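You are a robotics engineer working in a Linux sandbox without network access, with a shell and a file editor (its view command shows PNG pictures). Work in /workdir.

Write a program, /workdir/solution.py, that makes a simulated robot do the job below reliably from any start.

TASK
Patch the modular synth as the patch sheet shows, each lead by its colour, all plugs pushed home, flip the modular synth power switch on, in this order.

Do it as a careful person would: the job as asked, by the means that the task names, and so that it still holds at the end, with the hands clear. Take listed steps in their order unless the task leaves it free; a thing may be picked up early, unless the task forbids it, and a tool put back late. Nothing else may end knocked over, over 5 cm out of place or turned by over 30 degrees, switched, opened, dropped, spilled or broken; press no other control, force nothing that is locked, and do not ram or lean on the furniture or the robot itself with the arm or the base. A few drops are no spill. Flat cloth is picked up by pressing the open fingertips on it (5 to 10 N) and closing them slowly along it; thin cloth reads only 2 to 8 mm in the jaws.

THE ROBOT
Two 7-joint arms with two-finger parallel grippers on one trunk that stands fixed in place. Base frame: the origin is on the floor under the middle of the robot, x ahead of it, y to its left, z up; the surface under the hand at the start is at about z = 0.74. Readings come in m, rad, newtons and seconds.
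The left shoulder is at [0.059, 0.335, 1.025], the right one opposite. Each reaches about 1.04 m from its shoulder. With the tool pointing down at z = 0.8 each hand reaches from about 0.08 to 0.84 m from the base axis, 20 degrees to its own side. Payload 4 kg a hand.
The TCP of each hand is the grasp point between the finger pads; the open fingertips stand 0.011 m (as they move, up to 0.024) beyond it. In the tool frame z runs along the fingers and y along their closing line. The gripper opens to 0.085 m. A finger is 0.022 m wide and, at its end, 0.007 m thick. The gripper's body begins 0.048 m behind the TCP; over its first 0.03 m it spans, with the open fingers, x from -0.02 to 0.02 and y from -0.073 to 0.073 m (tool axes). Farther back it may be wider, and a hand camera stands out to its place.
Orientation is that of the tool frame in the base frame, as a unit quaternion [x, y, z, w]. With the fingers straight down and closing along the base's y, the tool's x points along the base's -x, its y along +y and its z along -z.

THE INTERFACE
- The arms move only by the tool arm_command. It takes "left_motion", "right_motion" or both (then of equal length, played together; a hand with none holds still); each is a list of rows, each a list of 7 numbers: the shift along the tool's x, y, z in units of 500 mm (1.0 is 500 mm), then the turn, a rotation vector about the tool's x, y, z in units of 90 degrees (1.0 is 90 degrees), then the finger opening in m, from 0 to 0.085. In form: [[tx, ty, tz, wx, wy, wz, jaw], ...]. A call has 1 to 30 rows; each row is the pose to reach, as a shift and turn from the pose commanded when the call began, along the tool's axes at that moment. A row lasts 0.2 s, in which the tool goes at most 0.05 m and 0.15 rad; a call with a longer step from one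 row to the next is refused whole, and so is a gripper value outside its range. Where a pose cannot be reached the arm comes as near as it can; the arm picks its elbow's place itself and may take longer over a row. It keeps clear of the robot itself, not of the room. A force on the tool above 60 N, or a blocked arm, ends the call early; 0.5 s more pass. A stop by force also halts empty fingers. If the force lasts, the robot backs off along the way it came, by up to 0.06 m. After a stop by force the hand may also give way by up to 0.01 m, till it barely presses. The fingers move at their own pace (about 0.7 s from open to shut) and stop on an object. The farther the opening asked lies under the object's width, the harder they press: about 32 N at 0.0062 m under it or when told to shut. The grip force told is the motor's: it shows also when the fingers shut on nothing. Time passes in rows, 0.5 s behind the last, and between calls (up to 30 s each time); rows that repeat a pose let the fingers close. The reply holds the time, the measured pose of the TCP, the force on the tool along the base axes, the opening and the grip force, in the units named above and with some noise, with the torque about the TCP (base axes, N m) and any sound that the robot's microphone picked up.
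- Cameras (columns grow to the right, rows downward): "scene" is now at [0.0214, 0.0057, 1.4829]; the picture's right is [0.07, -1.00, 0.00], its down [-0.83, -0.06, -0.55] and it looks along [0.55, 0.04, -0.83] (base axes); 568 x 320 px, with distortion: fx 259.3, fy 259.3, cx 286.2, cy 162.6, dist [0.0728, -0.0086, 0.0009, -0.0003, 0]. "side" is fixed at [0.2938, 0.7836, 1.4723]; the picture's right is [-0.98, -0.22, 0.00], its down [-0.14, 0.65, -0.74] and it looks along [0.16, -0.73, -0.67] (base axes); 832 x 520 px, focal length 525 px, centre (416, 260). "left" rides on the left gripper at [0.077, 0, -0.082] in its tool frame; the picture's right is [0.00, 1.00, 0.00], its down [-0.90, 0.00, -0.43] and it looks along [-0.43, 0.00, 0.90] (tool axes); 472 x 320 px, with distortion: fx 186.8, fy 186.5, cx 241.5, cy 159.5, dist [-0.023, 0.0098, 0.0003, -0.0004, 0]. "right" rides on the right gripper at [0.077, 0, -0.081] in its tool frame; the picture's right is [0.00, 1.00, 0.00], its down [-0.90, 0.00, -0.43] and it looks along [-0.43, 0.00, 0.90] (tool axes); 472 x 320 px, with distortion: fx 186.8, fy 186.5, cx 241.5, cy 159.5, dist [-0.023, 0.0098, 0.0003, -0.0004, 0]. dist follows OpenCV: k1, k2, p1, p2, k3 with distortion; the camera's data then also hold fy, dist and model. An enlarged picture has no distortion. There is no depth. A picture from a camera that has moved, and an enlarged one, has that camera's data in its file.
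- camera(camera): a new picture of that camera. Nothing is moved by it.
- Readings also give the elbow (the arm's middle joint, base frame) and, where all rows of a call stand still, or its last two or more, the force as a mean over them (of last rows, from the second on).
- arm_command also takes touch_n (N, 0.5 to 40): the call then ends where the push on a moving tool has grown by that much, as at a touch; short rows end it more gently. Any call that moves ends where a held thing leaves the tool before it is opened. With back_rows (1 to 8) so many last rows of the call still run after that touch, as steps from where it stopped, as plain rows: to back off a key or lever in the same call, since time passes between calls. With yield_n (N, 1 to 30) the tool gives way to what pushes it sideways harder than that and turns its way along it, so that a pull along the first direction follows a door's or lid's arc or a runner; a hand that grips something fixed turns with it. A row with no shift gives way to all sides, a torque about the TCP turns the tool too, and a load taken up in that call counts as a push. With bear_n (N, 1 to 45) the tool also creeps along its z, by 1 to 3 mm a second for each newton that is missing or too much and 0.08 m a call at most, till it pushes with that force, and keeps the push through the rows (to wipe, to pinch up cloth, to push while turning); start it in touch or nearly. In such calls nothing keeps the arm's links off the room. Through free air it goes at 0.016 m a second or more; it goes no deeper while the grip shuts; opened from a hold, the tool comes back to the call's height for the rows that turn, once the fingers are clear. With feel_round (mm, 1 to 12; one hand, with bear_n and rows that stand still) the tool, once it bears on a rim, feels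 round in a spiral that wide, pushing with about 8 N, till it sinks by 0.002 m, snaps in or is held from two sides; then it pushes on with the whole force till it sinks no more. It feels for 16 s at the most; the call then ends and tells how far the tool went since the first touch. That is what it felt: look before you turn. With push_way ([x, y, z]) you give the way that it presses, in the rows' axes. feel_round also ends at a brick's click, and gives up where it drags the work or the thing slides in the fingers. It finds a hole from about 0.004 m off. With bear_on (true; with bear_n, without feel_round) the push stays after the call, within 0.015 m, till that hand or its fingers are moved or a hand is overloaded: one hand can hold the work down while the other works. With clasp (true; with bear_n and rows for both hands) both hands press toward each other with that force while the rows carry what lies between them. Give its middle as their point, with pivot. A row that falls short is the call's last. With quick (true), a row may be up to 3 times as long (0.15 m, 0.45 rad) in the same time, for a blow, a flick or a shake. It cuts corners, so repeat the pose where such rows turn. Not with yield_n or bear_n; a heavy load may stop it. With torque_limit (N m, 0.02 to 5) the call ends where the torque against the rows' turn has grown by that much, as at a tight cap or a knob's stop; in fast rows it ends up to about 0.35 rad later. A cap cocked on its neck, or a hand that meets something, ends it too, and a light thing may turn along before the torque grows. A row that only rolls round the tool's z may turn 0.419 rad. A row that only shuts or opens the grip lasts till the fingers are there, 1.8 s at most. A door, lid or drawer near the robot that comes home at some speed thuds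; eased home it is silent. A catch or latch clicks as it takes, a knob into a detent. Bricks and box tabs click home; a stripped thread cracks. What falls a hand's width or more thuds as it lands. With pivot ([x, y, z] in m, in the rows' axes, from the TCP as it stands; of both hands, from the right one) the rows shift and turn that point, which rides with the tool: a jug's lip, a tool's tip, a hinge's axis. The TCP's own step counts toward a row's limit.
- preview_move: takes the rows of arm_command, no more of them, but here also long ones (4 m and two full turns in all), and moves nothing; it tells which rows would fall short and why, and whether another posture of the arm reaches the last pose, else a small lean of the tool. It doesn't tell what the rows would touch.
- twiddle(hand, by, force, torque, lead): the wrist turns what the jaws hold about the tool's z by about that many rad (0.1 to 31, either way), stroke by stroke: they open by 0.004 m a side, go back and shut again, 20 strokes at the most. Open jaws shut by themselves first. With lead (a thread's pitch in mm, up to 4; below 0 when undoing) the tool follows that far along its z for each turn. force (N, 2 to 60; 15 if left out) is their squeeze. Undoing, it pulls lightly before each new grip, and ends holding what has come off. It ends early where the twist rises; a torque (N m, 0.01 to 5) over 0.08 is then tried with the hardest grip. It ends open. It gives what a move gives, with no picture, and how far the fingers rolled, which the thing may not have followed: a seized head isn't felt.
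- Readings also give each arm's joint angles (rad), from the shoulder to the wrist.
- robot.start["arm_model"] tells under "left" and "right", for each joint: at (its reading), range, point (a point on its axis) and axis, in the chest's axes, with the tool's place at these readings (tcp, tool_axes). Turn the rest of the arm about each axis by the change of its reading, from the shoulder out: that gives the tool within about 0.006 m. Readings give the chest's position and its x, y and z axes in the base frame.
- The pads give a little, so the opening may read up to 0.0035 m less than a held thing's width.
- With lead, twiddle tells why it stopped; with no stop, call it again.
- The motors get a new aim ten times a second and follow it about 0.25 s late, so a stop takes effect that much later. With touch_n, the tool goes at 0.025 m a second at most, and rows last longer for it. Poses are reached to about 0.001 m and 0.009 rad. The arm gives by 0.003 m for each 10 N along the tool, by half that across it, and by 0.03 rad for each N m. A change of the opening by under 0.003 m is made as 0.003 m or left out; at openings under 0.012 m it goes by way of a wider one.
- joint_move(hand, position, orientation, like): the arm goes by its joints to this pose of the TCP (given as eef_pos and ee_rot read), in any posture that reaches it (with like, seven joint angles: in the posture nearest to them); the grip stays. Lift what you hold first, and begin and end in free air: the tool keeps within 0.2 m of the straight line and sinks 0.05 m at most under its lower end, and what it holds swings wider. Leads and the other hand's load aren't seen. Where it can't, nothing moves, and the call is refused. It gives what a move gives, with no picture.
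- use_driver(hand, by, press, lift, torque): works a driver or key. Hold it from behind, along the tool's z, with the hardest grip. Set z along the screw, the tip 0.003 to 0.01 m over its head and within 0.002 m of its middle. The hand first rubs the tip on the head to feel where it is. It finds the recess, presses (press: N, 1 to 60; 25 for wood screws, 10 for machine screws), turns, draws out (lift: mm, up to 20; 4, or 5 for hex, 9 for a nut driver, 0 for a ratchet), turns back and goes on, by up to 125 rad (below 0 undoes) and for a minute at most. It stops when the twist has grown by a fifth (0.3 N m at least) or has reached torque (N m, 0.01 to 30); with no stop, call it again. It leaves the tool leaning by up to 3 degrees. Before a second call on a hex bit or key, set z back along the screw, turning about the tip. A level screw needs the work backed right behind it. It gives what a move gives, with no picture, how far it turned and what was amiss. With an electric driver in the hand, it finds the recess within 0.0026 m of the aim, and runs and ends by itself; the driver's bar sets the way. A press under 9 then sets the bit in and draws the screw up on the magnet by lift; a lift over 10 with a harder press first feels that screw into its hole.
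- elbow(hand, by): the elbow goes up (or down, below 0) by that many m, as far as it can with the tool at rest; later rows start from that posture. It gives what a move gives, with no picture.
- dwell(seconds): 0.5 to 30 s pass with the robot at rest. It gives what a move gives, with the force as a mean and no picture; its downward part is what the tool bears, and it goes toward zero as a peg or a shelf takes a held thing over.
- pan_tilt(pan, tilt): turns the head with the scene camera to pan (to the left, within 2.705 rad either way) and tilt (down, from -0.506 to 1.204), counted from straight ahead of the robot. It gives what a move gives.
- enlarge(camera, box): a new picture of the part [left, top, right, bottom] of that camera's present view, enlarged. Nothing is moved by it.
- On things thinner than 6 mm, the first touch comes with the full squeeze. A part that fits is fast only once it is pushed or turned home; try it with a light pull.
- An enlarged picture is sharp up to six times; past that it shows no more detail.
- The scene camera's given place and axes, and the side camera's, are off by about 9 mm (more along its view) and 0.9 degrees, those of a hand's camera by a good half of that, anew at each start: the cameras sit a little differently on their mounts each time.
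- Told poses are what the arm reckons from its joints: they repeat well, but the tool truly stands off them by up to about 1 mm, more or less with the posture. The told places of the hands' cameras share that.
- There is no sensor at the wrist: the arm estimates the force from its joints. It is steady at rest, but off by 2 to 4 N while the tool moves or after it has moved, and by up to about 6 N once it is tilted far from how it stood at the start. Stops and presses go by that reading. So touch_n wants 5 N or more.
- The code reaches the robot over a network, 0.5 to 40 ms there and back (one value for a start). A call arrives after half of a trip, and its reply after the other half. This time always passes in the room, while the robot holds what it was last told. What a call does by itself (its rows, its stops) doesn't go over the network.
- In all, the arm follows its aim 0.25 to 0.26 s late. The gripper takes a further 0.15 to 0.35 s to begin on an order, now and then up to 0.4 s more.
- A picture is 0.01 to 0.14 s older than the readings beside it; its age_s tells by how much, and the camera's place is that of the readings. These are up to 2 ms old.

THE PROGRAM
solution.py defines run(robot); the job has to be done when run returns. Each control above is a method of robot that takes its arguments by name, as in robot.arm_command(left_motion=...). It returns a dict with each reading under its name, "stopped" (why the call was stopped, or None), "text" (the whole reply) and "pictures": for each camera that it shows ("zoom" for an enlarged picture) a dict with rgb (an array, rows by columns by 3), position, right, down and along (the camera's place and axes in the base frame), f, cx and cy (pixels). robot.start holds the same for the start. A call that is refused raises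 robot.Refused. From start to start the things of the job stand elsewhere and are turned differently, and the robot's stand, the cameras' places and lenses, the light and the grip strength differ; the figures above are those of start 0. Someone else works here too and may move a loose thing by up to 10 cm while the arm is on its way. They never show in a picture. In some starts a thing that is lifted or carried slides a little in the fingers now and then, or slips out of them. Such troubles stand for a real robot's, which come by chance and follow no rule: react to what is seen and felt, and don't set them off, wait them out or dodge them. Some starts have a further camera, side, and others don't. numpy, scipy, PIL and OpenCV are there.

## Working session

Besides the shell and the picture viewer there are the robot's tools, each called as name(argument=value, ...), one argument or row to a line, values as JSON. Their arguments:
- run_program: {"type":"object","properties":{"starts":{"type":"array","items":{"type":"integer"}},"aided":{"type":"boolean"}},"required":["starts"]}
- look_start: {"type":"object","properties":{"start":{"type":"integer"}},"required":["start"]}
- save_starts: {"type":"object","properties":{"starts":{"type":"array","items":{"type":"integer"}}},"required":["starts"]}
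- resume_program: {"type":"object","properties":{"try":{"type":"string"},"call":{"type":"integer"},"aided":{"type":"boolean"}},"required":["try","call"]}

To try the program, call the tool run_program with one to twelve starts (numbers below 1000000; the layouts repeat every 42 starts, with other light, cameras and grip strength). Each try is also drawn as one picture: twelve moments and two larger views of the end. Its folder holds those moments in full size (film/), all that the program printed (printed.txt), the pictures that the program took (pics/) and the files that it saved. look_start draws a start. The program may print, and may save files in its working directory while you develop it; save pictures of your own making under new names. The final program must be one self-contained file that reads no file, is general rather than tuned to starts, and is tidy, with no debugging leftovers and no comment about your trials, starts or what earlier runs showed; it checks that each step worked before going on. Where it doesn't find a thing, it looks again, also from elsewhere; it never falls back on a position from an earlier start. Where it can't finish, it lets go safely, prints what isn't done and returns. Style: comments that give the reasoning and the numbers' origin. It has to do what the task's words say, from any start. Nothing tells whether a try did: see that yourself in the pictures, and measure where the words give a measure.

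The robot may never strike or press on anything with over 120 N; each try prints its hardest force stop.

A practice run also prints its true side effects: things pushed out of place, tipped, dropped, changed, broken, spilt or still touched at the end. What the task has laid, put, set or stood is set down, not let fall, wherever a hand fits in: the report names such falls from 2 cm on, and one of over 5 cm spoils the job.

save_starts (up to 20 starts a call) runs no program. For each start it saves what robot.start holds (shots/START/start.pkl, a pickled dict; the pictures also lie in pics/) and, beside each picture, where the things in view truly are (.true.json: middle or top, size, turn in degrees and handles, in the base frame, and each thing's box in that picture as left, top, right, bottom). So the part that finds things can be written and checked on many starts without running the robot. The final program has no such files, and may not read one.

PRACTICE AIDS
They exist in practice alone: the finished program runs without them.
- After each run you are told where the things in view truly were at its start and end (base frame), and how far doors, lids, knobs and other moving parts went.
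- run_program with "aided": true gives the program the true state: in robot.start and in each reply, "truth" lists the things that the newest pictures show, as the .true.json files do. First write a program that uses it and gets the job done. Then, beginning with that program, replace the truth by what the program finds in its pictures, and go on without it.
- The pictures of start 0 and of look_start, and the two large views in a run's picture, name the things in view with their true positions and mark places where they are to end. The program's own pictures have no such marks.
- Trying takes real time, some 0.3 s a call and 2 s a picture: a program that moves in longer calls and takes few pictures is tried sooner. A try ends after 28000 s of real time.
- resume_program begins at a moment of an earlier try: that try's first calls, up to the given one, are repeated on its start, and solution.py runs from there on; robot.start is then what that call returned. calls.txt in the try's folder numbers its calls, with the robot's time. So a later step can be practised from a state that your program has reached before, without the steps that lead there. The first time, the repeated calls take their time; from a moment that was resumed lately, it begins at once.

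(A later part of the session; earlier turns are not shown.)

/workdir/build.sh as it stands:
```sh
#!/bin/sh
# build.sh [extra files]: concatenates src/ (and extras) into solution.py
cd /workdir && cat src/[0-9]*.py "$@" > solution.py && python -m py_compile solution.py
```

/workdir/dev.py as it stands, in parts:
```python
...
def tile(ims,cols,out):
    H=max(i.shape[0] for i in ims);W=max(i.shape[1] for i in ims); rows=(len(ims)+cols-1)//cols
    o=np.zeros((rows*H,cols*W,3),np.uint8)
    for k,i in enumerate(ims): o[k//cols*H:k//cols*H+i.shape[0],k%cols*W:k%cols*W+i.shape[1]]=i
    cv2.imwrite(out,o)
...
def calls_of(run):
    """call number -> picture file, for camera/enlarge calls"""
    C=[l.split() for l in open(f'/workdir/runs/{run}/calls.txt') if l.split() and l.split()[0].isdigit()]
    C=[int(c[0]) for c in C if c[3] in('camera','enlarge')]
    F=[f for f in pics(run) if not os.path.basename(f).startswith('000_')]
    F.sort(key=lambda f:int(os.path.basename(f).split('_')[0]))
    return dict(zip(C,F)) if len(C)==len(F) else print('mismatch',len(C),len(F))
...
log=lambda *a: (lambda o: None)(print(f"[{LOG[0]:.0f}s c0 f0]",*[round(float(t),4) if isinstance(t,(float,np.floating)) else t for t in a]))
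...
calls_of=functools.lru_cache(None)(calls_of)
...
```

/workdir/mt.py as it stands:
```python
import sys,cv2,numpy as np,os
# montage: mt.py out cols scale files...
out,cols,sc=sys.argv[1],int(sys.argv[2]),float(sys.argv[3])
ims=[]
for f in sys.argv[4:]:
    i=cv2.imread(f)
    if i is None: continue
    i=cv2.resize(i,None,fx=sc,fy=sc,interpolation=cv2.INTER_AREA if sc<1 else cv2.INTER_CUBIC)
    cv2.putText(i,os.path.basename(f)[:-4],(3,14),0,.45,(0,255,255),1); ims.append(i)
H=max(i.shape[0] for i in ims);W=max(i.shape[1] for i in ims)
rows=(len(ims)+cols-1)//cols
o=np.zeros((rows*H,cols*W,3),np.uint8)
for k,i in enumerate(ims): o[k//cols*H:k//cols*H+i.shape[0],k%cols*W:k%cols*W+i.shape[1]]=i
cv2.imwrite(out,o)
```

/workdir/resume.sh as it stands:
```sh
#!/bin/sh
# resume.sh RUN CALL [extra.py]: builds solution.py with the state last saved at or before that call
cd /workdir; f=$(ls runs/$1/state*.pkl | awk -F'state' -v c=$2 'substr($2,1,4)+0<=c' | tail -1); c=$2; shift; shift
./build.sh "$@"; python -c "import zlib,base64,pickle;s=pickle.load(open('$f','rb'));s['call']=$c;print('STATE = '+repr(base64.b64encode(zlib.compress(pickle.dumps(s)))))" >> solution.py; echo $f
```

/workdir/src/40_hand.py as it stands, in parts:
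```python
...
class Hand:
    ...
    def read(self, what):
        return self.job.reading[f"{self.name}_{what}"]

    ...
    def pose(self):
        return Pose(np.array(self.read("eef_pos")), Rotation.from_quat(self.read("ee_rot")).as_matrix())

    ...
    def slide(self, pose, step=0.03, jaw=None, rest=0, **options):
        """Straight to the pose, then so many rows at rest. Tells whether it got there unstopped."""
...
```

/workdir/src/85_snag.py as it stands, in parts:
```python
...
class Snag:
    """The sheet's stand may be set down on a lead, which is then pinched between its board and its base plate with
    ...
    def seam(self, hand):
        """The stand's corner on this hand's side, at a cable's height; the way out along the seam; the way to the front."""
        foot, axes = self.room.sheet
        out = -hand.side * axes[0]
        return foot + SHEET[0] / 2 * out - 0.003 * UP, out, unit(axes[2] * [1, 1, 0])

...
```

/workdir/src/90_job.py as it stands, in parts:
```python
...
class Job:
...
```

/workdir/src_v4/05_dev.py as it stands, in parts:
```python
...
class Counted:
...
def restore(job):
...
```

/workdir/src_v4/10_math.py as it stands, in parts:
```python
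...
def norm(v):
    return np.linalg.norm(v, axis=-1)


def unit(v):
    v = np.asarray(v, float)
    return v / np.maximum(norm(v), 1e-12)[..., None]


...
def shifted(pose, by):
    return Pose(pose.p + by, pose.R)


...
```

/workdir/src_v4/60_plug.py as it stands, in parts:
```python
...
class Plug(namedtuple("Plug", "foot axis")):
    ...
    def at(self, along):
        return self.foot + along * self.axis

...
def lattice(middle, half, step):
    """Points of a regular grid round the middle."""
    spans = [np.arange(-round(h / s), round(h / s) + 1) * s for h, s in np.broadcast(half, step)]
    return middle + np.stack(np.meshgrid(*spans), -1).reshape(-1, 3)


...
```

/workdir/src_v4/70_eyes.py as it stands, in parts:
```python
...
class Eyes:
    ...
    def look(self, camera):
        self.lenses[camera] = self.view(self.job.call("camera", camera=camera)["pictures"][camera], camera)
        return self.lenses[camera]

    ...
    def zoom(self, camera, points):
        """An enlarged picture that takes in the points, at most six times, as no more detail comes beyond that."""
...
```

```bash
cd /workdir; for s in 3 8 35 38; do echo == $s; grep -v "calibrated\|\] snag" runs/035_start$s/log.txt | awk '/\] pull/{printf "%.0f ", $6; next}{print substr($0,1,200)}'; done
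```

```text
== 3
[77s c42 f0] sheet [ 0.001   0.0027 -0.0001] -0.0002
[77s c43 f0] crossing ['pink'] 0.0361
[77s c44 f0] outer pink Plug(foot=array([0.8681, 0.2683, 0.7452]), axis=array([0.3454, 0.9385, 0.0002]))
[77s c44 f0] draw 18.7635 Plug(foot=array([0.019 , 0.    , 0.0199]), axis=array([1., 0., 0.])) [ 0.2774 -0.1019 -0.9553] 0 0.022 [0.8148 0.2687 0.7798] [ 0.5433 -0.4805 -0.6884] [0.8422 0.2241 0.7984]
[90s c49 f0] lying [(0.8924935717149349, array([-0.0059,  0.0029, -0.    ]), array([ 0.3907,  0.9205, -0.0005]), [38])]
[91s c51 f0] lying [(0.7677768752876316, array([0.0003, 0.0002, 0.    ]), array([0.3879, 0.9217, 0.0003]), [33])]
[94s c53 f0] touch [-0.0002  0.0002  0.0029] True [ 0.4 -0.2  2. ]
[97s c55 f0] gap 0.0117 29.7
7 11 12 13 12 11 12 9 9 10 9 9 8 8 8 6 8 9 8 9 6 [176s c103 f0] sheet [57.5095 94.4328 -0.2311] 18.5542
[176s c104 f0] crossing ['pink'] 0.0371
[176s c105 f0] outer pink Plug(foot=array([0.8237, 0.3556, 0.7452]), axis=array([-0.1523,  0.9883, -0.0001]))
[176s c105 f0] TROUBLE the lead under the stand cannot be reached
[180s c108 f0] synth ['scene'] [ 0.0209 -0.0606  0.0016] 0.0 1.0
[182s c112 f0] sheet [ 0.0015 -0.0053  0.0025] 0.0018
[182s c113 f0] crossing ['pink'] 0.0371
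[182s c114 f0] outer pink Plug(foot=array([0.8237, 0.3557, 0.7452]), axis=array([-0.1515,  0.9885, -0.0004]))
[182s c114 f0] TROUBLE the lead under the stand cannot be reached
[186s c117 f0] synth ['scene'] [-0.0004  0.0017  0.0011] 0.0 1.0
[188s c121 f0] sheet [-0.0054  0.0125 -0.0012] -0.0053
[188s c122 f0] crossing ['pink'] 0.0371
[191s c128 f0] END False Counter()
== 8
[77s c42 f0] sheet [-0.0122  0.0127  0.0016] -0.0054
[77s c43 f0] crossing ['red', 'pink'] 0.0151
[77s c45 f0] outer pink Plug(foot=array([0.7853, 0.2993, 0.7451]), axis=array([ 0.19  ,  0.9818, -0.0002]))
[77s c45 f0] draw 5.0222 Plug(foot=array([0.0163, 0.    , 0.0321]), axis=array([0.9063, 0.    , 0.4226])) [-0.     -0.0001 -1.    ] 0 0.022 [0.694  0.2716 0.7785] [-0.0721  0.4164 -0.9063] [0.7327 0.1
[88s c50 f0] lying [(0.93289663078446, array([-0.0017,  0.0022,  0.    ]), array([ 0.1907,  0.9817, -0.0002]), [38])]
[90s c52 f0] lying [(0.9040379560166548, array([-0.0002, -0.0002,  0.    ]), array([ 0.1908,  0.9816, -0.0003]), [35])]
[92s c54 f0] touch [ 0.0001 -0.0001 -0.0007] True [ 0.2  0.2 -0.3]
[94s c56 f0] gap 0.0111 28.5
[97s c58 f0] TROUBLE the stand cannot be held
[103s c63 f0] synth ['scene'] [ 0.0581  0.004  -0.002 ] -0.0002 1.0
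[111s c69 f0] sheet [ 0.0086 -0.0109 -0.0037] 0.0012
[111s c70 f0] crossing ['red', 'pink'] 0.0151
[111s c72 f0] outer pink Plug(foot=array([0.6922, 0.2963, 0.7451]), axis=array([-0.489 ,  0.8723, -0.    ]))
[111s c72 f0] draw 3.1967 Plug(foot=array([0.019 , 0.    , 0.0199]), axis=array([1., 0., 0.])) [ 0. -0. -1.] 0 0.022 [0.6935 0.2743 0.7762] [-0.  0. -1.] [0.7336 0.1224 0.7805] [ 0.5105  0.2614 -0.819
[122s c76 f0] lying [(0.870246721730572, array([-0.0014,  0.0013,  0.    ]), array([-0.4855,  0.8742,  0.0004]), [38])]
[124s c78 f0] lying [(0.7014533443570743, array([-0.    ,  0.0002,  0.    ]), array([-0.4825,  0.8759,  0.0003]), [29])]
[126s c80 f0] touch [ 0.0001  0.0001 -0.0007] True [-0.1  1.2  1.2]
[128s c82 f0] gap 0.0111 28.8
2 7 11 14 13 16 18 22 27 [181s c118 f0] sheet [-15.8348   7.4458   0.0212] -2.808
[181s c119 f0] crossing ['pink'] 0.0073
[191s c123 f0] TROUBLE the plug of the lead under the stand is not to be seen
[199s c129 f0] synth ['scene'] [ 0.0029  0.0006 -0.0017] -0.0 1.0
[207s c135 f0] sheet [ 0.0061 -0.0064  0.    ] -0.0007
[207s c136 f0] crossing ['pink'] 0.0082
[210s c142 f0] END False Counter()
== 35
[78s c42 f0] sheet [ 0.0007 -0.0032 -0.0029] 0.0005
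[78s c43 f0] crossing ['purple', 'pink'] 0.002
[78s c45 f0] outer purple Plug(foot=array([0.7488, 0.4287, 0.7486]), axis=array([ 0.1268,  0.9919, -0.0003]))
[78s c45 f0] draw 4.682 Plug(foot=array([0.019 , 0.    , 0.0199]), axis=array([1., 0., 0.])) [-0.     -0.0003 -1.    ] 0 0.022 [0.7281 0.4055 0.7797] [-0.  0. -1.] [0.7454 0.3218 0.7808] [ 0.7362  0.5
[88s c49 f0] lying [(0.9169107256988096, array([-0.0013, -0.0008,  0.    ]), array([0.1271, 0.9919, 0.    ]), [38])]
[89s c51 f0] lying [(0.8082827931235508, array([ 0.0003, -0.0002,  0.    ]), array([0.1331, 0.9911, 0.0008]), [37])]
[91s c53 f0] touch [-0.0003 -0.0002 -0.0036] False [-1.1  0.6  2.9]
[94s c55 f0] gap 0.0112 33.0
0 -0 1 -1 -0 [142s c88 f0] sheet [ 0.9458 -0.973   0.0165] -0.145
[145s c96 f0] END False Counter()
== 38
[78s c42 f0] sheet [ 0.006   0.0031 -0.0015] -0.0015
[78s c43 f0] crossing ['purple', 'pink'] 0.049
[78s c45 f0] outer purple Plug(foot=array([0.727 , 0.3831, 0.7466]), axis=array([0.1022, 0.9948, 0.0001]))
[78s c45 f0] draw 8.1118 Plug(foot=array([0.0163, 0.    , 0.0169]), axis=array([ 0.9063,  0.    , -0.4226])) [ 0.      0.0001 -1.    ] 0 0.022 [0.697  0.372  0.7792] [ 0.2823 -0.413  -0.8659] [0.7272 
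[95s c52 f0] lying [(0.8727949088430187, array([-0.0026, -0.0001,  0.    ]), array([0.1199, 0.9928, 0.0008]), [38])]
[96s c54 f0] lying [(0.8291193460821213, array([-0.0002, -0.    ,  0.    ]), array([0.1178, 0.993 , 0.001 ]), [34])]
[98s c56 f0] touch [ 0.0001 -0.0003 -0.0024] False [-1.4  0.   6.1]
[101s c58 f0] gap 0.0118 39.7
3 8 8 8 8 9 14 19 20 24 [160s c95 f0] sheet [-31.3931  20.5501  -0.05  ] -7.1222
[160s c96 f0] crossing ['purple', 'pink'] 0.0082
[168s c102 f0] TROUBLE the plug of the lead under the stand is not to be seen
[176s c107 f0] synth ['scene'] [-0.0515  0.0432  0.0056] 0.0003 1.0
[181s c112 f0] sheet [-0.0077  0.0034  0.0047] -0.002
[181s c113 f0] crossing ['purple', 'pink'] 0.0082
[188s c118 f0] TROUBLE the plug of the lead under the stand is not to be seen
[194s c123 f0] synth ['scene'] [-0.0034 -0.0006  0.0051] -0.0 1.0
[199s c128 f0] sheet [-0.0032 -0.0026  0.0036] 0.0006
[199s c129 f0] crossing ['purple', 'pink'] 0.0082
[202s c135 f0] END False Counter()
```

```bash
cd /workdir && export OMP_NUM_THREADS=1 && for s in 3 8 38; do ls runs/035_start$s/pics | tail -n +18 | tr '\n' ' '; echo; done; grep "\] pull" runs/035_start3/log.txt | cut -c1-110 | head -8;  grep "\] pull" runs/035_start38/log.txt | cut -c1-110; grep "\] pull" runs/035_start8/log.txt | cut -c1-110; cat > t50.py <<'EOF'
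from dev import *
ims=[]
for s in sys.argv[2:]:
    run=f'{sys.argv[1]}_start{s}'; C=calls_of(run); L=open(f'runs/{run}/log.txt').read().split('\n')
    cs=[int(l.split()[1][1:]) for l in L if '] sheet' in l]
    last=max(k for k,l in enumerate(L) if '] pull' in l); c=int(L[last].split()[1][1:])
    Z=[k for k in sorted(C) if k>c][:2]
    for k in [cs[0]+1]+Z: ims.append(cv2.resize(cv2.imread(C[k]),(560,315),interpolation=cv2.INTER_AREA))
tile(ims,3,'v/a.png')
EOF
python t50.py 035 3 8 38
```

```text
025_left.png 029_left.json 029_left.png 034_right.json 034_right.png 037_right.json 037_right.png 040_right.json 040_right.png 045_right.json 045_right.png 047_zoom.json 047_zoom.png 048_scene.json 048_scene.png 049_zoom.json 049_zoom.png 052_scene.json 052_scene.png 053_zoom.json 053_zoom.png 054_zoom.json 054_zoom.png 055_zoom.json 055_zoom.png 062_zoom.json 062_zoom.png 064_zoom.json 064_zoom.png 115_zoom.json 115_zoom.png 123_zoom.json 123_zoom.png 126_scene.json 126_scene.png 127_zoom.json 127_zoom.png 128_zoom.json 128_zoom.png 129_zoom.json 129_zoom.png 132_zoom.json 132_zoom.png 135_scene.json 135_scene.png 136_zoom.json 136_zoom.png 137_zoom.json 137_zoom.png 138_zoom.json 138_zoom.png 141_zoom.json 141_zoom.png 144_scene.json 144_scene.png 145_zoom.json 145_zoom.png 146_zoom.json 146_zoom.png 149_scene.json 149_scene.png 150_zoom.json 150_zoom.png 151_zoom.json 151_zoom.png 152_zoom.json 152_zoom.png 
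025_left.png 029_left.json 029_left.png 034_right.json 034_right.png 037_right.json 037_right.png 041_right.json 041_right.png 045_right.json 045_right.png 047_zoom.json 047_zoom.png 048_scene.json 048_scene.png 049_zoom.json 049_zoom.png 052_scene.json 052_scene.png 053_zoom.json 053_zoom.png 054_zoom.json 054_zoom.png 055_zoom.json 055_zoom.png 056_zoom.json 056_zoom.png 062_zoom.json 062_zoom.png 065_zoom.json 065_zoom.png 078_zoom.json 078_zoom.png 084_scene.json 084_scene.png 085_zoom.json 085_zoom.png 086_zoom.json 086_zoom.png 087_zoom.json 087_zoom.png 088_zoom.json 088_zoom.png 093_zoom.json 093_zoom.png 095_zoom.json 095_zoom.png 130_zoom.json 130_zoom.png 138_zoom.json 138_zoom.png 141_scene.json 141_scene.png 142_zoom.json 142_zoom.png 143_zoom.json 143_zoom.png 144_zoom.json 144_zoom.png 148_zoom.json 148_zoom.png 154_zoom.json 154_zoom.png 160_scene.json 160_scene.png 161_zoom.json 161_zoom.png 162_zoom.json 162_zoom.png 165_scene.json 165_scene.png 166_zoom.json 166_zoom.png 167_zoom.json 167_zoom.png 168_zoom.json 168_zoom.png 
025_left.png 029_left.json 029_left.png 034_right.json 034_right.png 037_right.json 037_right.png 041_right.json 041_right.png 045_right.json 045_right.png 047_zoom.json 047_zoom.png 048_scene.json 048_scene.png 049_zoom.json 049_zoom.png 052_scene.json 052_scene.png 053_zoom.json 053_zoom.png 054_zoom.json 054_zoom.png 055_zoom.json 055_zoom.png 056_zoom.json 056_zoom.png 066_zoom.json 066_zoom.png 068_zoom.json 068_zoom.png 104_zoom.json 104_zoom.png 113_zoom.json 113_zoom.png 117_scene.json 117_scene.png 118_zoom.json 118_zoom.png 119_zoom.json 119_zoom.png 120_zoom.json 120_zoom.png 121_zoom.json 121_zoom.png 124_zoom.json 124_zoom.png 125_zoom.json 125_zoom.png 131_zoom.json 131_zoom.png 136_scene.json 136_scene.png 137_zoom.json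 137_zoom.png 138_zoom.json 138_zoom.png 139_zoom.json 139_zoom.png 140_zoom.json 140_zoom.png 142_zoom.json 142_zoom.png 143_zoom.json 143_zoom.png 149_zoom.json 149_zoom.png 153_scene.json 153_scene.png 154_zoom.json 154_zoom.png 155_zoom.json 155_zoom.png 158_scene.json 158_scene.png 159_zoom.json 159_zoom.png 160_zoom.json 160_zoom.png 161_zoom.json 161_zoom.png 
[115s c64 f0] pull 1 7.3682 0.0112 [-11.6  -2.6  13. ] [-3.9892  5.9281 12.8095]
[117s c65 f0] pull 2 10.5705 0.0112 [-10.6   0.9  12.3] [-3.7892  7.7281 12.8095]
[119s c66 f0] pull 3 12.4113 0.0112 [-7.8  6.3 10.6] [-4.0892  9.8281 12.5095]
[120s c67 f0] pull 4 12.8753 0.0112 [-5.9  6.7  7.1] [-3.7892  8.5281  8.1095]
[122s c68 f0] pull 5 11.7386 0.0112 [-4.9  6.1  4.7] [-2.7892  6.4281  4.0095]
[124s c69 f0] pull 6 10.5935 0.0112 [-3.4  4.8  2.2] [-2.6892  5.3281  3.1095]
[126s c70 f0] pull 7 11.5953 0.0112 [-3.3  5.5  2.5] [-2.6892  5.1281  2.8095]
[127s c71 f0] pull 8 8.7781 0.0112 [-5.8  4.   3.4] [-2.4892  4.6281  2.4095]
[117s c66 f0] pull 1 3.2612 0.0118 [-2.9  5.1 -0.2] [-2.4695  3.2482  0.5353]
[118s c67 f0] pull 2 8.2055 0.0118 [-2.2  8.3  1. ] [-4.4695  7.0482  2.5353]
[120s c68 f0] pull 3 8.4194 0.0118 [-2.6  9.6  2. ] [-4.7695  8.3482  3.6353]
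[122s c69 f0] pull 4 8.0196 0.0118 [-2.1 10.   2. ] [-4.5695  8.4482  3.7353]
[124s c70 f0] pull 5 8.1266 0.0118 [-1.8 10.1  1.7] [-4.4695  8.4482  3.6353]
[125s c71 f0] pull 6 9.1557 0.0118 [-1.7 10.2  1.9] [-4.3695  8.4482  3.8353]
[127s c72 f0] pull 7 13.9528 0.0118 [-0.9 14.3  1.7] [-5.9695 12.0482  5.9353]
[129s c73 f0] pull 8 19.1777 0.0118 [-0.5 18.3  1.4] [-8.4695 16.3482  7.8353]
[130s c74 f0] pull 9 19.9947 0.0118 [-1.2 18.8  2.7] [-8.7695 16.8482  7.8353]
[132s c75 f0] pull 10 24.0063 0.0118 [-2.8 24.4  1.9] [-10.8695  20.8482   9.8353]
[143s c91 f0] pull 1 2.4881 0.0111 [-1.6 -1.   2.8] [ 0.4527  0.1114 -0.0757]
[145s c92 f0] pull 2 7.2556 0.0111 [-2.4  3.1  2.2] [-1.5473  4.8114  0.5243]
[146s c93 f0] pull 3 11.2823 0.0111 [-2.7  6.9  2.1] [-4.2473  9.0114  1.2243]
[148s c94 f0] pull 4 13.8821 0.0108 [-3.2  9.5  2.7] [-5.1473 11.4114  1.8243]
[149s c95 f0] pull 5 13.3724 0.0108 [-3.6 10.6  2.7] [-5.2473 11.8114  1.9243]
[151s c96 f0] pull 6 15.9343 0.0108 [-4.1 12.6  2.6] [-6.4473 14.4114  2.3243]
[152s c97 f0] pull 7 17.7117 0.0108 [-4.5 12.9  2.1] [-6.5473 14.8114  2.4243]
[154s c98 f0] pull 8 22.0719 0.0111 [-4.7 17.8  2.3] [-8.9473 20.1114  3.9243]
[156s c99 f0] pull 9 27.1616 0.0111 [-5.4 22.9  3.2] [-11.0473  25.4114   5.2243]
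```

View /workdir/v/a.png

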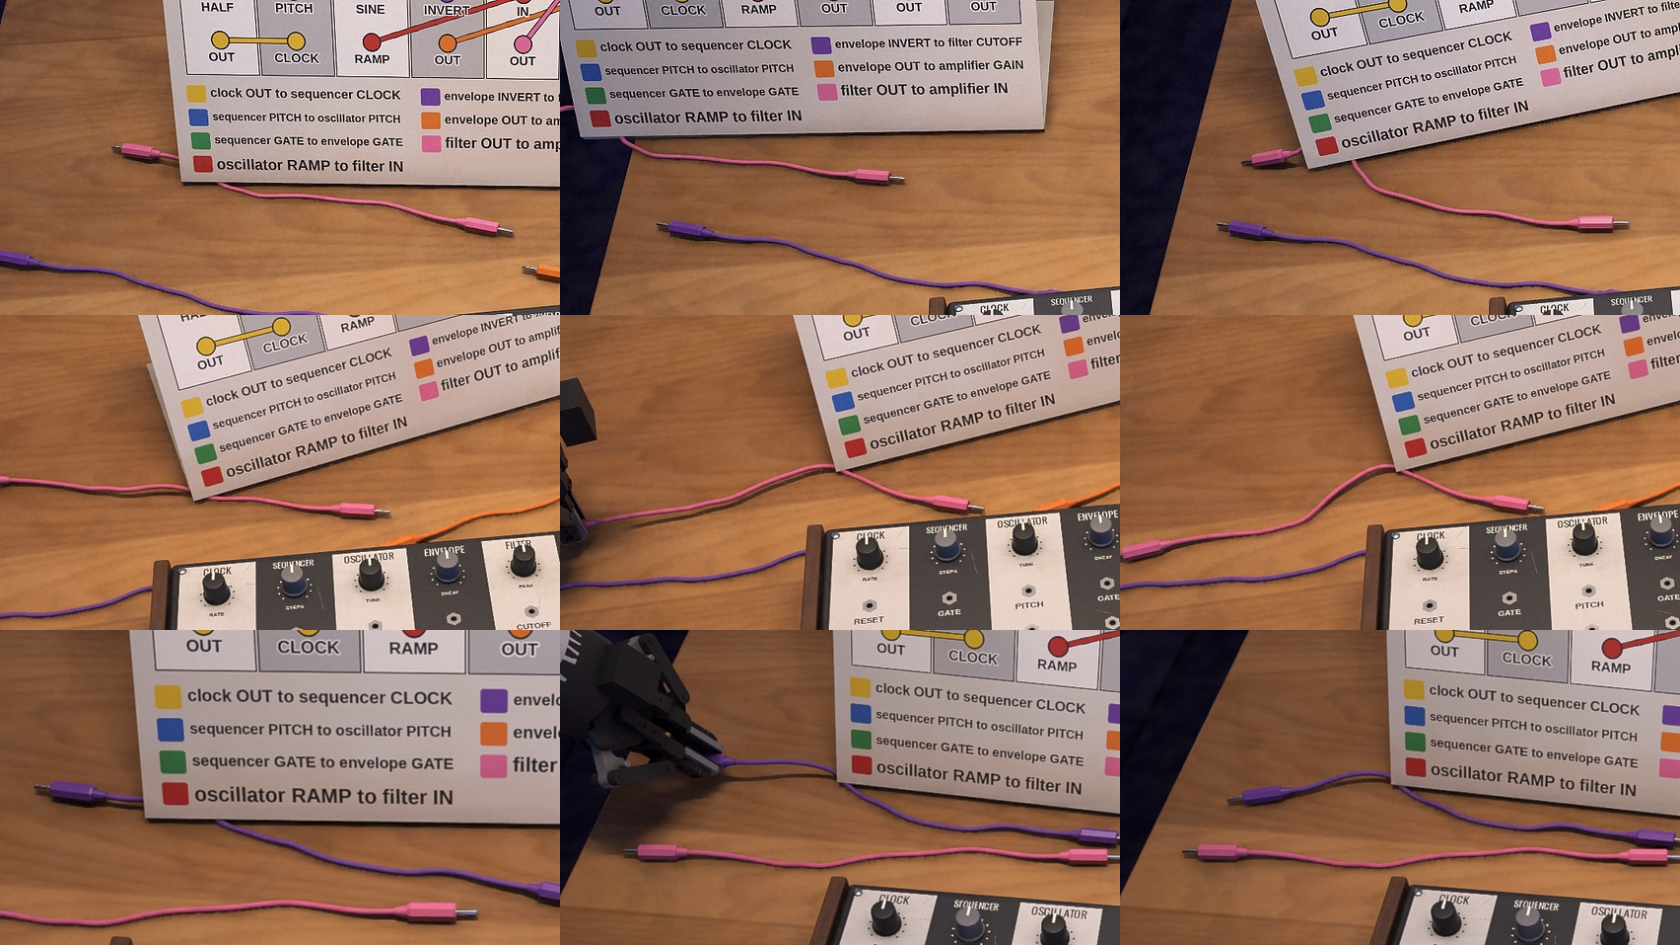

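```bash
cd /workdir && export OMP_NUM_THREADS=1 && python mt.py v/a.png 2 1.0 runs/035_start38/pics/124_zoom.png runs/035_start38/pics/125_zoom.png runs/035_start8/pics/148_zoom.png runs/035_start38/pics/066_zoom.png; grep "\] draw" runs/035_start3/log.txt
```

```text
[77s c44 f0] draw 18.7635 Plug(foot=array([0.019 , 0.    , 0.0199]), axis=array([1., 0., 0.])) [ 0.2774 -0.1019 -0.9553] 0 0.022 [0.8148 0.2687 0.7798] [ 0.5433 -0.4805 -0.6884] [0.8422 0.2241 0.7984] [ 0.8401  0.3399 -0.4226]
```

View /workdir/v/a.png

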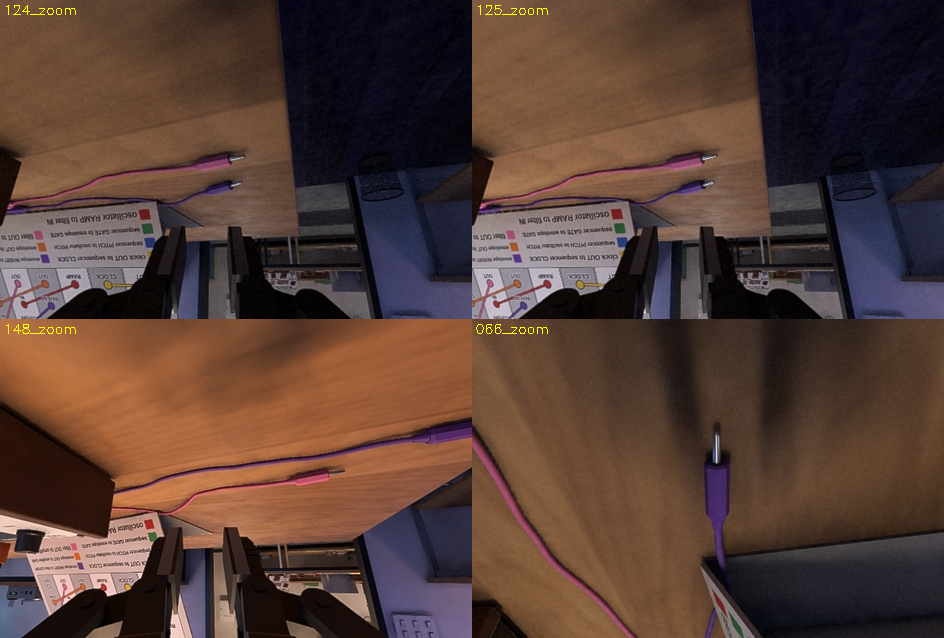

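```bash
cd /workdir && export OMP_NUM_THREADS=1 && python - <<'EOF'
from dev import *
def crop(f,x,y,w,h):
    im=cv2.imread(f); print(im.shape); im=im[max(0,y-h):y+h,max(0,x-w):x+w].astype(np.float32); im=(255*(im/255)**.6).astype(np.uint8); return cv2.resize(im,(560,420),interpolation=cv2.INTER_CUBIC)
R='runs/035_start38/pics/'
tile([crop(R+'066_zoom.png',250,250,80,60),crop(R+'068_zoom.png',250,255,85,64),crop(R+'104_zoom.png',280,155,48,36),crop(R+'124_zoom.png',165,205,32,24),crop('runs/035_start8/pics/130_zoom.png',280,155,48,36),crop('runs/035_start8/pics/148_zoom.png',165,198,32,24)],3,'v/a.png')
EOF
```

```text
(319, 472, 3)
(319, 472, 3)
(319, 568, 3)
(319, 472, 3)
(319, 568, 3)
(319, 472, 3)
```

View /workdir/v/a.png

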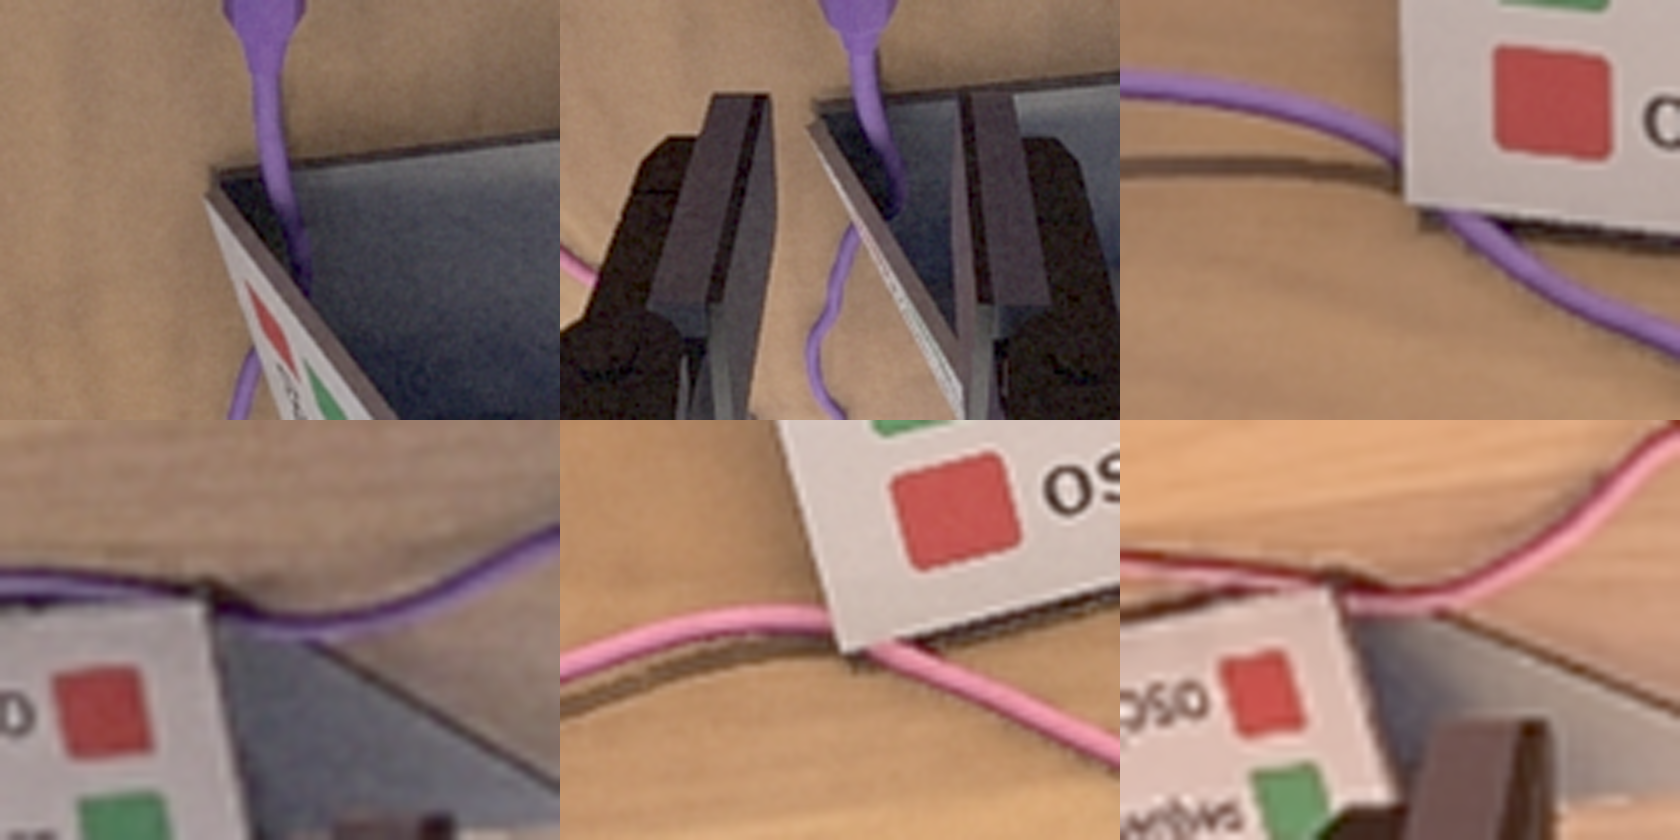

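```bash
cd /workdir && export OMP_NUM_THREADS=1 && cat > x11.py <<'EOF'
def run(robot):
    robot = Counted(robot); job = Job(robot); restore(job)
    job.eyes.look("scene")
    h, r = job.hands["left"], job.hands["right"]; at=r.aim
    Snag.find=lambda s:[]; corner,out,front=Snag(job).seam(h); way=unit(out-.04*front)
    h.aim=shifted(h.aim,.12*way)
    def see(): 
        job.eyes.zoom("right",lattice(corner+.015*out+.015*front,(.03,.03,.02),.01))
    see()
    for k in range(12):
        h.slide(shifted(h.aim,.008*way),step=.004,rest=2); log("pull",k,h.pose.p,h.force,h.gap,r.force,(r.pose.p-at.p)*1e3)
        if k%2: see()
        if h.gap<.005 or norm(h.force)>45 or norm(h.force)<5: break
    see(); job.eyes.look("scene")
EOF
./resume.sh 035_start38 75 x11.py
```

```text
runs/035_start38/state0065_held.pkl
```

resume_program(
  try="035_start38",
  call=75,
)

```text
start 38: the program crashed; ended at 133 s after 3 calls; force stops 0; side effects: none; picture: runs/036_start38/film.png
truly, at the start (base frame, m): yellow patch lead middle [0.332, 0.301, 0.743]; yellow plug middle [0.368, 0.472, 0.746], turned -17.0 degrees; yellow plug middle [0.295, 0.131, 0.746], turned -17.0 degrees; blue patch lead middle [0.29, -0.216, 0.743]; blue plug middle [0.3, -0.042, 0.746], turned -8.0 degrees; blue plug middle [0.278, -0.39, 0.746], turned -8.0 degrees; green patch lead middle [0.292, 0.231, 0.743]; green plug middle [0.306, 0.404, 0.746], turned -9.0 degrees; green plug middle [0.278, 0.057, 0.746], turned -8.0 degrees; red patch lead middle [0.323, -0.102, 0.743]; red plug middle [0.329, 0.072, 0.746], turned -6.0 degrees; red plug middle [0.316, -0.276, 0.746], turned -6.0 degrees; purple patch lead middle [0.693, 0.206, 0.744]; purple plug middle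 [0.722, 0.376, 0.746], turned -14.0 degrees; purple plug middle [0.663, 0.034, 0.746], turned 170.0 degrees; orange patch lead middle [0.592, -0.126, 0.743]
truly, at the end (base frame, m): yellow patch lead middle [0.332, 0.301, 0.743]; yellow plug middle [0.368, 0.472, 0.746], turned -17.0 degrees; yellow plug middle [0.295, 0.131, 0.746], turned -17.0 degrees; blue patch lead middle [0.29, -0.216, 0.743]; blue plug middle [0.3, -0.042, 0.746], turned -8.0 degrees; blue plug middle [0.278, -0.39, 0.746], turned -8.0 degrees; green patch lead middle [0.292, 0.231, 0.743]; green plug middle [0.306, 0.404, 0.746], turned -9.0 degrees; green plug middle [0.278, 0.057, 0.746], turned -8.0 degrees; red patch lead middle [0.323, -0.102, 0.743]; red plug middle [0.329, 0.072, 0.746], turned -6.0 degrees; red plug middle [0.316, -0.276, 0.746], turned -6.0 degrees; purple patch lead middle [0.687, 0.235, 0.745]; purple plug middle [0.729, 0.388, 0.746], turned -1.0 degrees; purple plug middle [0.656, 0.077, 0.746], turned -170.0 degrees; orange patch lead middle [0.592, -0.126, 0.743]
Traceback (most recent call last):
  File "solution.py", line 2321, in run
    h.slide(shifted(h.aim,.008*way),step=.004,rest=2); log("pull",k,h.pose.p,h.force,h.gap,r.force,(r.pose.p-at.p)*1e3)
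    ~~~~~~~^^^^^^^^^^^^^^^^^^^^^^^^^^^^^^^^^^^^^^^^^^
  File "solution.py", line 466, in slide
    self.check_hold()
    ~~~~~~~~~~~~~~~^^
  File "solution.py", line 616, in check_hold
    raise Trouble(f"the plug slipped from the {self.name} hand")
<run_path>.Trouble: the plug slipped from the left hand
```

```bash
cd /workdir && export OMP_NUM_THREADS=1 && R=$(ls -d runs/036*) && cat $R/log.txt | cut -c1-150 && python mt.py v/a.png 4 0.85 $(ls $R/pics/*zoom.png | tail -8)
```

```text
cat: runs/036_start38/log.txt: No such file or directory
```

View /workdir/v/a.png

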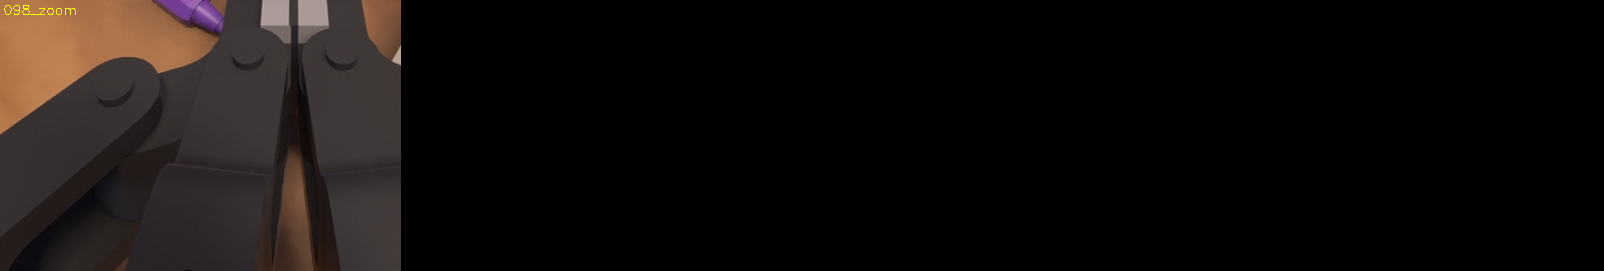

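```bash
cd /workdir && export OMP_NUM_THREADS=1 && ls shots/38/pics shots/8/pics | grep png | tr '\n' ' '; cat > x11.py <<'EOF'
def run(robot):
    robot = Counted(robot); job = Job(robot); restore(job)
    job.eyes.look("scene"); job.eyes.look("left")
    h, r = job.hands["left"], job.hands["right"]; at=r.aim
    Snag.find=lambda s:[]; corner,out,front=Snag(job).seam(h); way=unit(out-.04*front)
    def see(): 
        for c in ("left","scene"): job.eyes.zoom(c,lattice(corner+.0*out+.0*front,(.04,.04,.02),.01))
    see()
    for k in range(14):
        h.slide(shifted(h.aim,.012*way),step=.004,rest=2); log("pull",k,h.pose.p,h.force,h.gap,r.force,(r.pose.p-at.p)*1e3)
        if k in(2,5,7): see()
        if h.gap<.005 or norm(h.force)>19: break
    see()
    for k in range(5):
        h.slide(shifted(h.aim,.025*front-.002*(k+1)*way),step=.004,rest=2); log("swing",k,h.pose.p,h.force,h.gap,r.force,(r.pose.p-at.p)*1e3)
    see()
EOF
./resume.sh 035_start38 65 x11.py
```

```text
000_left.png 000_right.png 000_scene.png 000_side.png 000_left.png 000_right.png 000_scene.png 000_side.png runs/035_start38/state0065_held.pkl
```

resume_program(
  try="035_start38",
  call=65,
)

```text
start 38: the program crashed; ended at 134 s after 20 calls; force stops 0; side effects: none; picture: runs/037_start38/film.png
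truly, at the start (base frame, m): yellow patch lead middle [0.332, 0.301, 0.743]; yellow plug middle [0.368, 0.472, 0.746], turned -17.0 degrees; yellow plug middle [0.295, 0.131, 0.746], turned -17.0 degrees; blue patch lead middle [0.29, -0.216, 0.743]; blue plug middle [0.3, -0.042, 0.746], turned -8.0 degrees; blue plug middle [0.278, -0.39, 0.746], turned -8.0 degrees; green patch lead middle [0.292, 0.231, 0.743]; green plug middle [0.306, 0.404, 0.746], turned -9.0 degrees; green plug middle [0.278, 0.057, 0.746], turned -8.0 degrees; red patch lead middle [0.323, -0.102, 0.743]; red plug middle [0.329, 0.072, 0.746], turned -6.0 degrees; red plug middle [0.316, -0.276, 0.746], turned -6.0 degrees; purple patch lead middle [0.693, 0.206, 0.744]; purple plug middle [0.722, 0.376, 0.746], turned -14.0 degrees; purple plug middle [0.663, 0.034, 0.746], turned 170.0 degrees; orange patch lead middle [0.592, -0.126, 0.743]
truly, at the end (base frame, m): yellow patch lead middle [0.332, 0.301, 0.743]; yellow plug middle [0.368, 0.472, 0.746], turned -17.0 degrees; yellow plug middle [0.295, 0.131, 0.746], turned -17.0 degrees; blue patch lead middle [0.29, -0.216, 0.743]; blue plug middle [0.3, -0.042, 0.746], turned -8.0 degrees; blue plug middle [0.278, -0.39, 0.746], turned -8.0 degrees; green patch lead middle [0.292, 0.231, 0.743]; green plug middle [0.306, 0.404, 0.746], turned -9.0 degrees; green plug middle [0.278, 0.057, 0.746], turned -8.0 degrees; red patch lead middle [0.323, -0.102, 0.743]; red plug middle [0.329, 0.072, 0.746], turned -6.0 degrees; red plug middle [0.316, -0.276, 0.746], turned -6.0 degrees; purple patch lead middle [0.678, 0.231, 0.744]; purple plug middle [0.664, 0.363, 0.746], turned 31.0 degrees; purple plug middle [0.657, 0.075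, 0.746], turned -168.0 degrees; orange patch lead middle [0.592, -0.126, 0.743]
Traceback (most recent call last):
  File "solution.py", line 2325, in run
    h.slide(shifted(h.aim,.025*front-.002*(k+1)*way),step=.004,rest=2); log("swing",k,h.pose.p,h.force,h.gap,r.force,(r.pose.p-at.p)*1e3)
    ~~~~~~~^^^^^^^^^^^^^^^^^^^^^^^^^^^^^^^^^^^^^^^^^^^^^^^^^^^^^^^^^^^
  File "solution.py", line 466, in slide
    self.check_hold()
    ~~~~~~~~~~~~~~~^^
  File "solution.py", line 616, in check_hold
    raise Trouble(f"the plug slipped from the {self.name} hand")
<run_path>.Trouble: the plug slipped from the left hand
```

```bash
cd /workdir && export OMP_NUM_THREADS=1 && R=$(ls -d runs/037*) && cat $R/log.txt | cut -c1-150 && python mt.py v/a.png 4 0.72 $(ls $R/pics/*zoom.png | tail -12)
```

```text
[117s c70 f0] pull 0 [0.6967 0.3785 0.7778] [ 1.3 -5.7  0.7] 0.0118 [-3.5  6.4 -0.4] [-3.2695  3.4482  0.6353]
[118s c71 f0] pull 1 [0.6959 0.3893 0.778 ] [-0.3 -6.8 -0.2] 0.0118 [-2.2  8.3  0.6] [-3.8695  5.4482  2.3353]
[120s c72 f0] pull 2 [0.695  0.4011 0.7776] [-1.6 -6.1  1.5] 0.0118 [-3.1  8.  -0.2] [-3.5695  5.1482  2.0353]
[122s c75 f0] pull 3 [0.6954 0.4074 0.7775] [  0.7 -12.   -0.8] 0.0118 [-2.8 12.   0.4] [-5.6695  8.5482  3.9353]
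[124s c76 f0] pull 4 [0.6943 0.4176 0.7769] [ -0.9 -14.    1.7] 0.0118 [-1.4 13.6  1.2] [-6.4695 11.6482  5.1353]
[125s c77 f0] pull 5 [0.6944 0.4238 0.7771] [ -0.5 -19.1   0.3] 0.0118 [-0.6 18.2  1.3] [-8.3695 15.0482  7.0353]
[128s c82 f0] swing 0 [0.6725 0.422  0.7784] [  5.3 -17.7  -1.4] 0.0118 [-7.7 17.5  3.9] [-12.5695  16.5482   5.2353]
[130s c83 f0] swing 1 [0.651  0.4178 0.7804] [ 10.1 -18.9   0.7] 0.0115 [-11.2  16.6   2.3] [-17.3695  18.0482   3.2353]
[132s c84 f0] swing 2 [0.6303 0.4121 0.782 ] [ 17.6 -16.3   1.3] 0.0115 [-20.   14.8   3.7] [-21.9695  21.3482   5.0353]
[134s c85 f0] STOPPED stopped in row 7 (left hand): the held thing left the tool; the commanded pose is now the measured one
```

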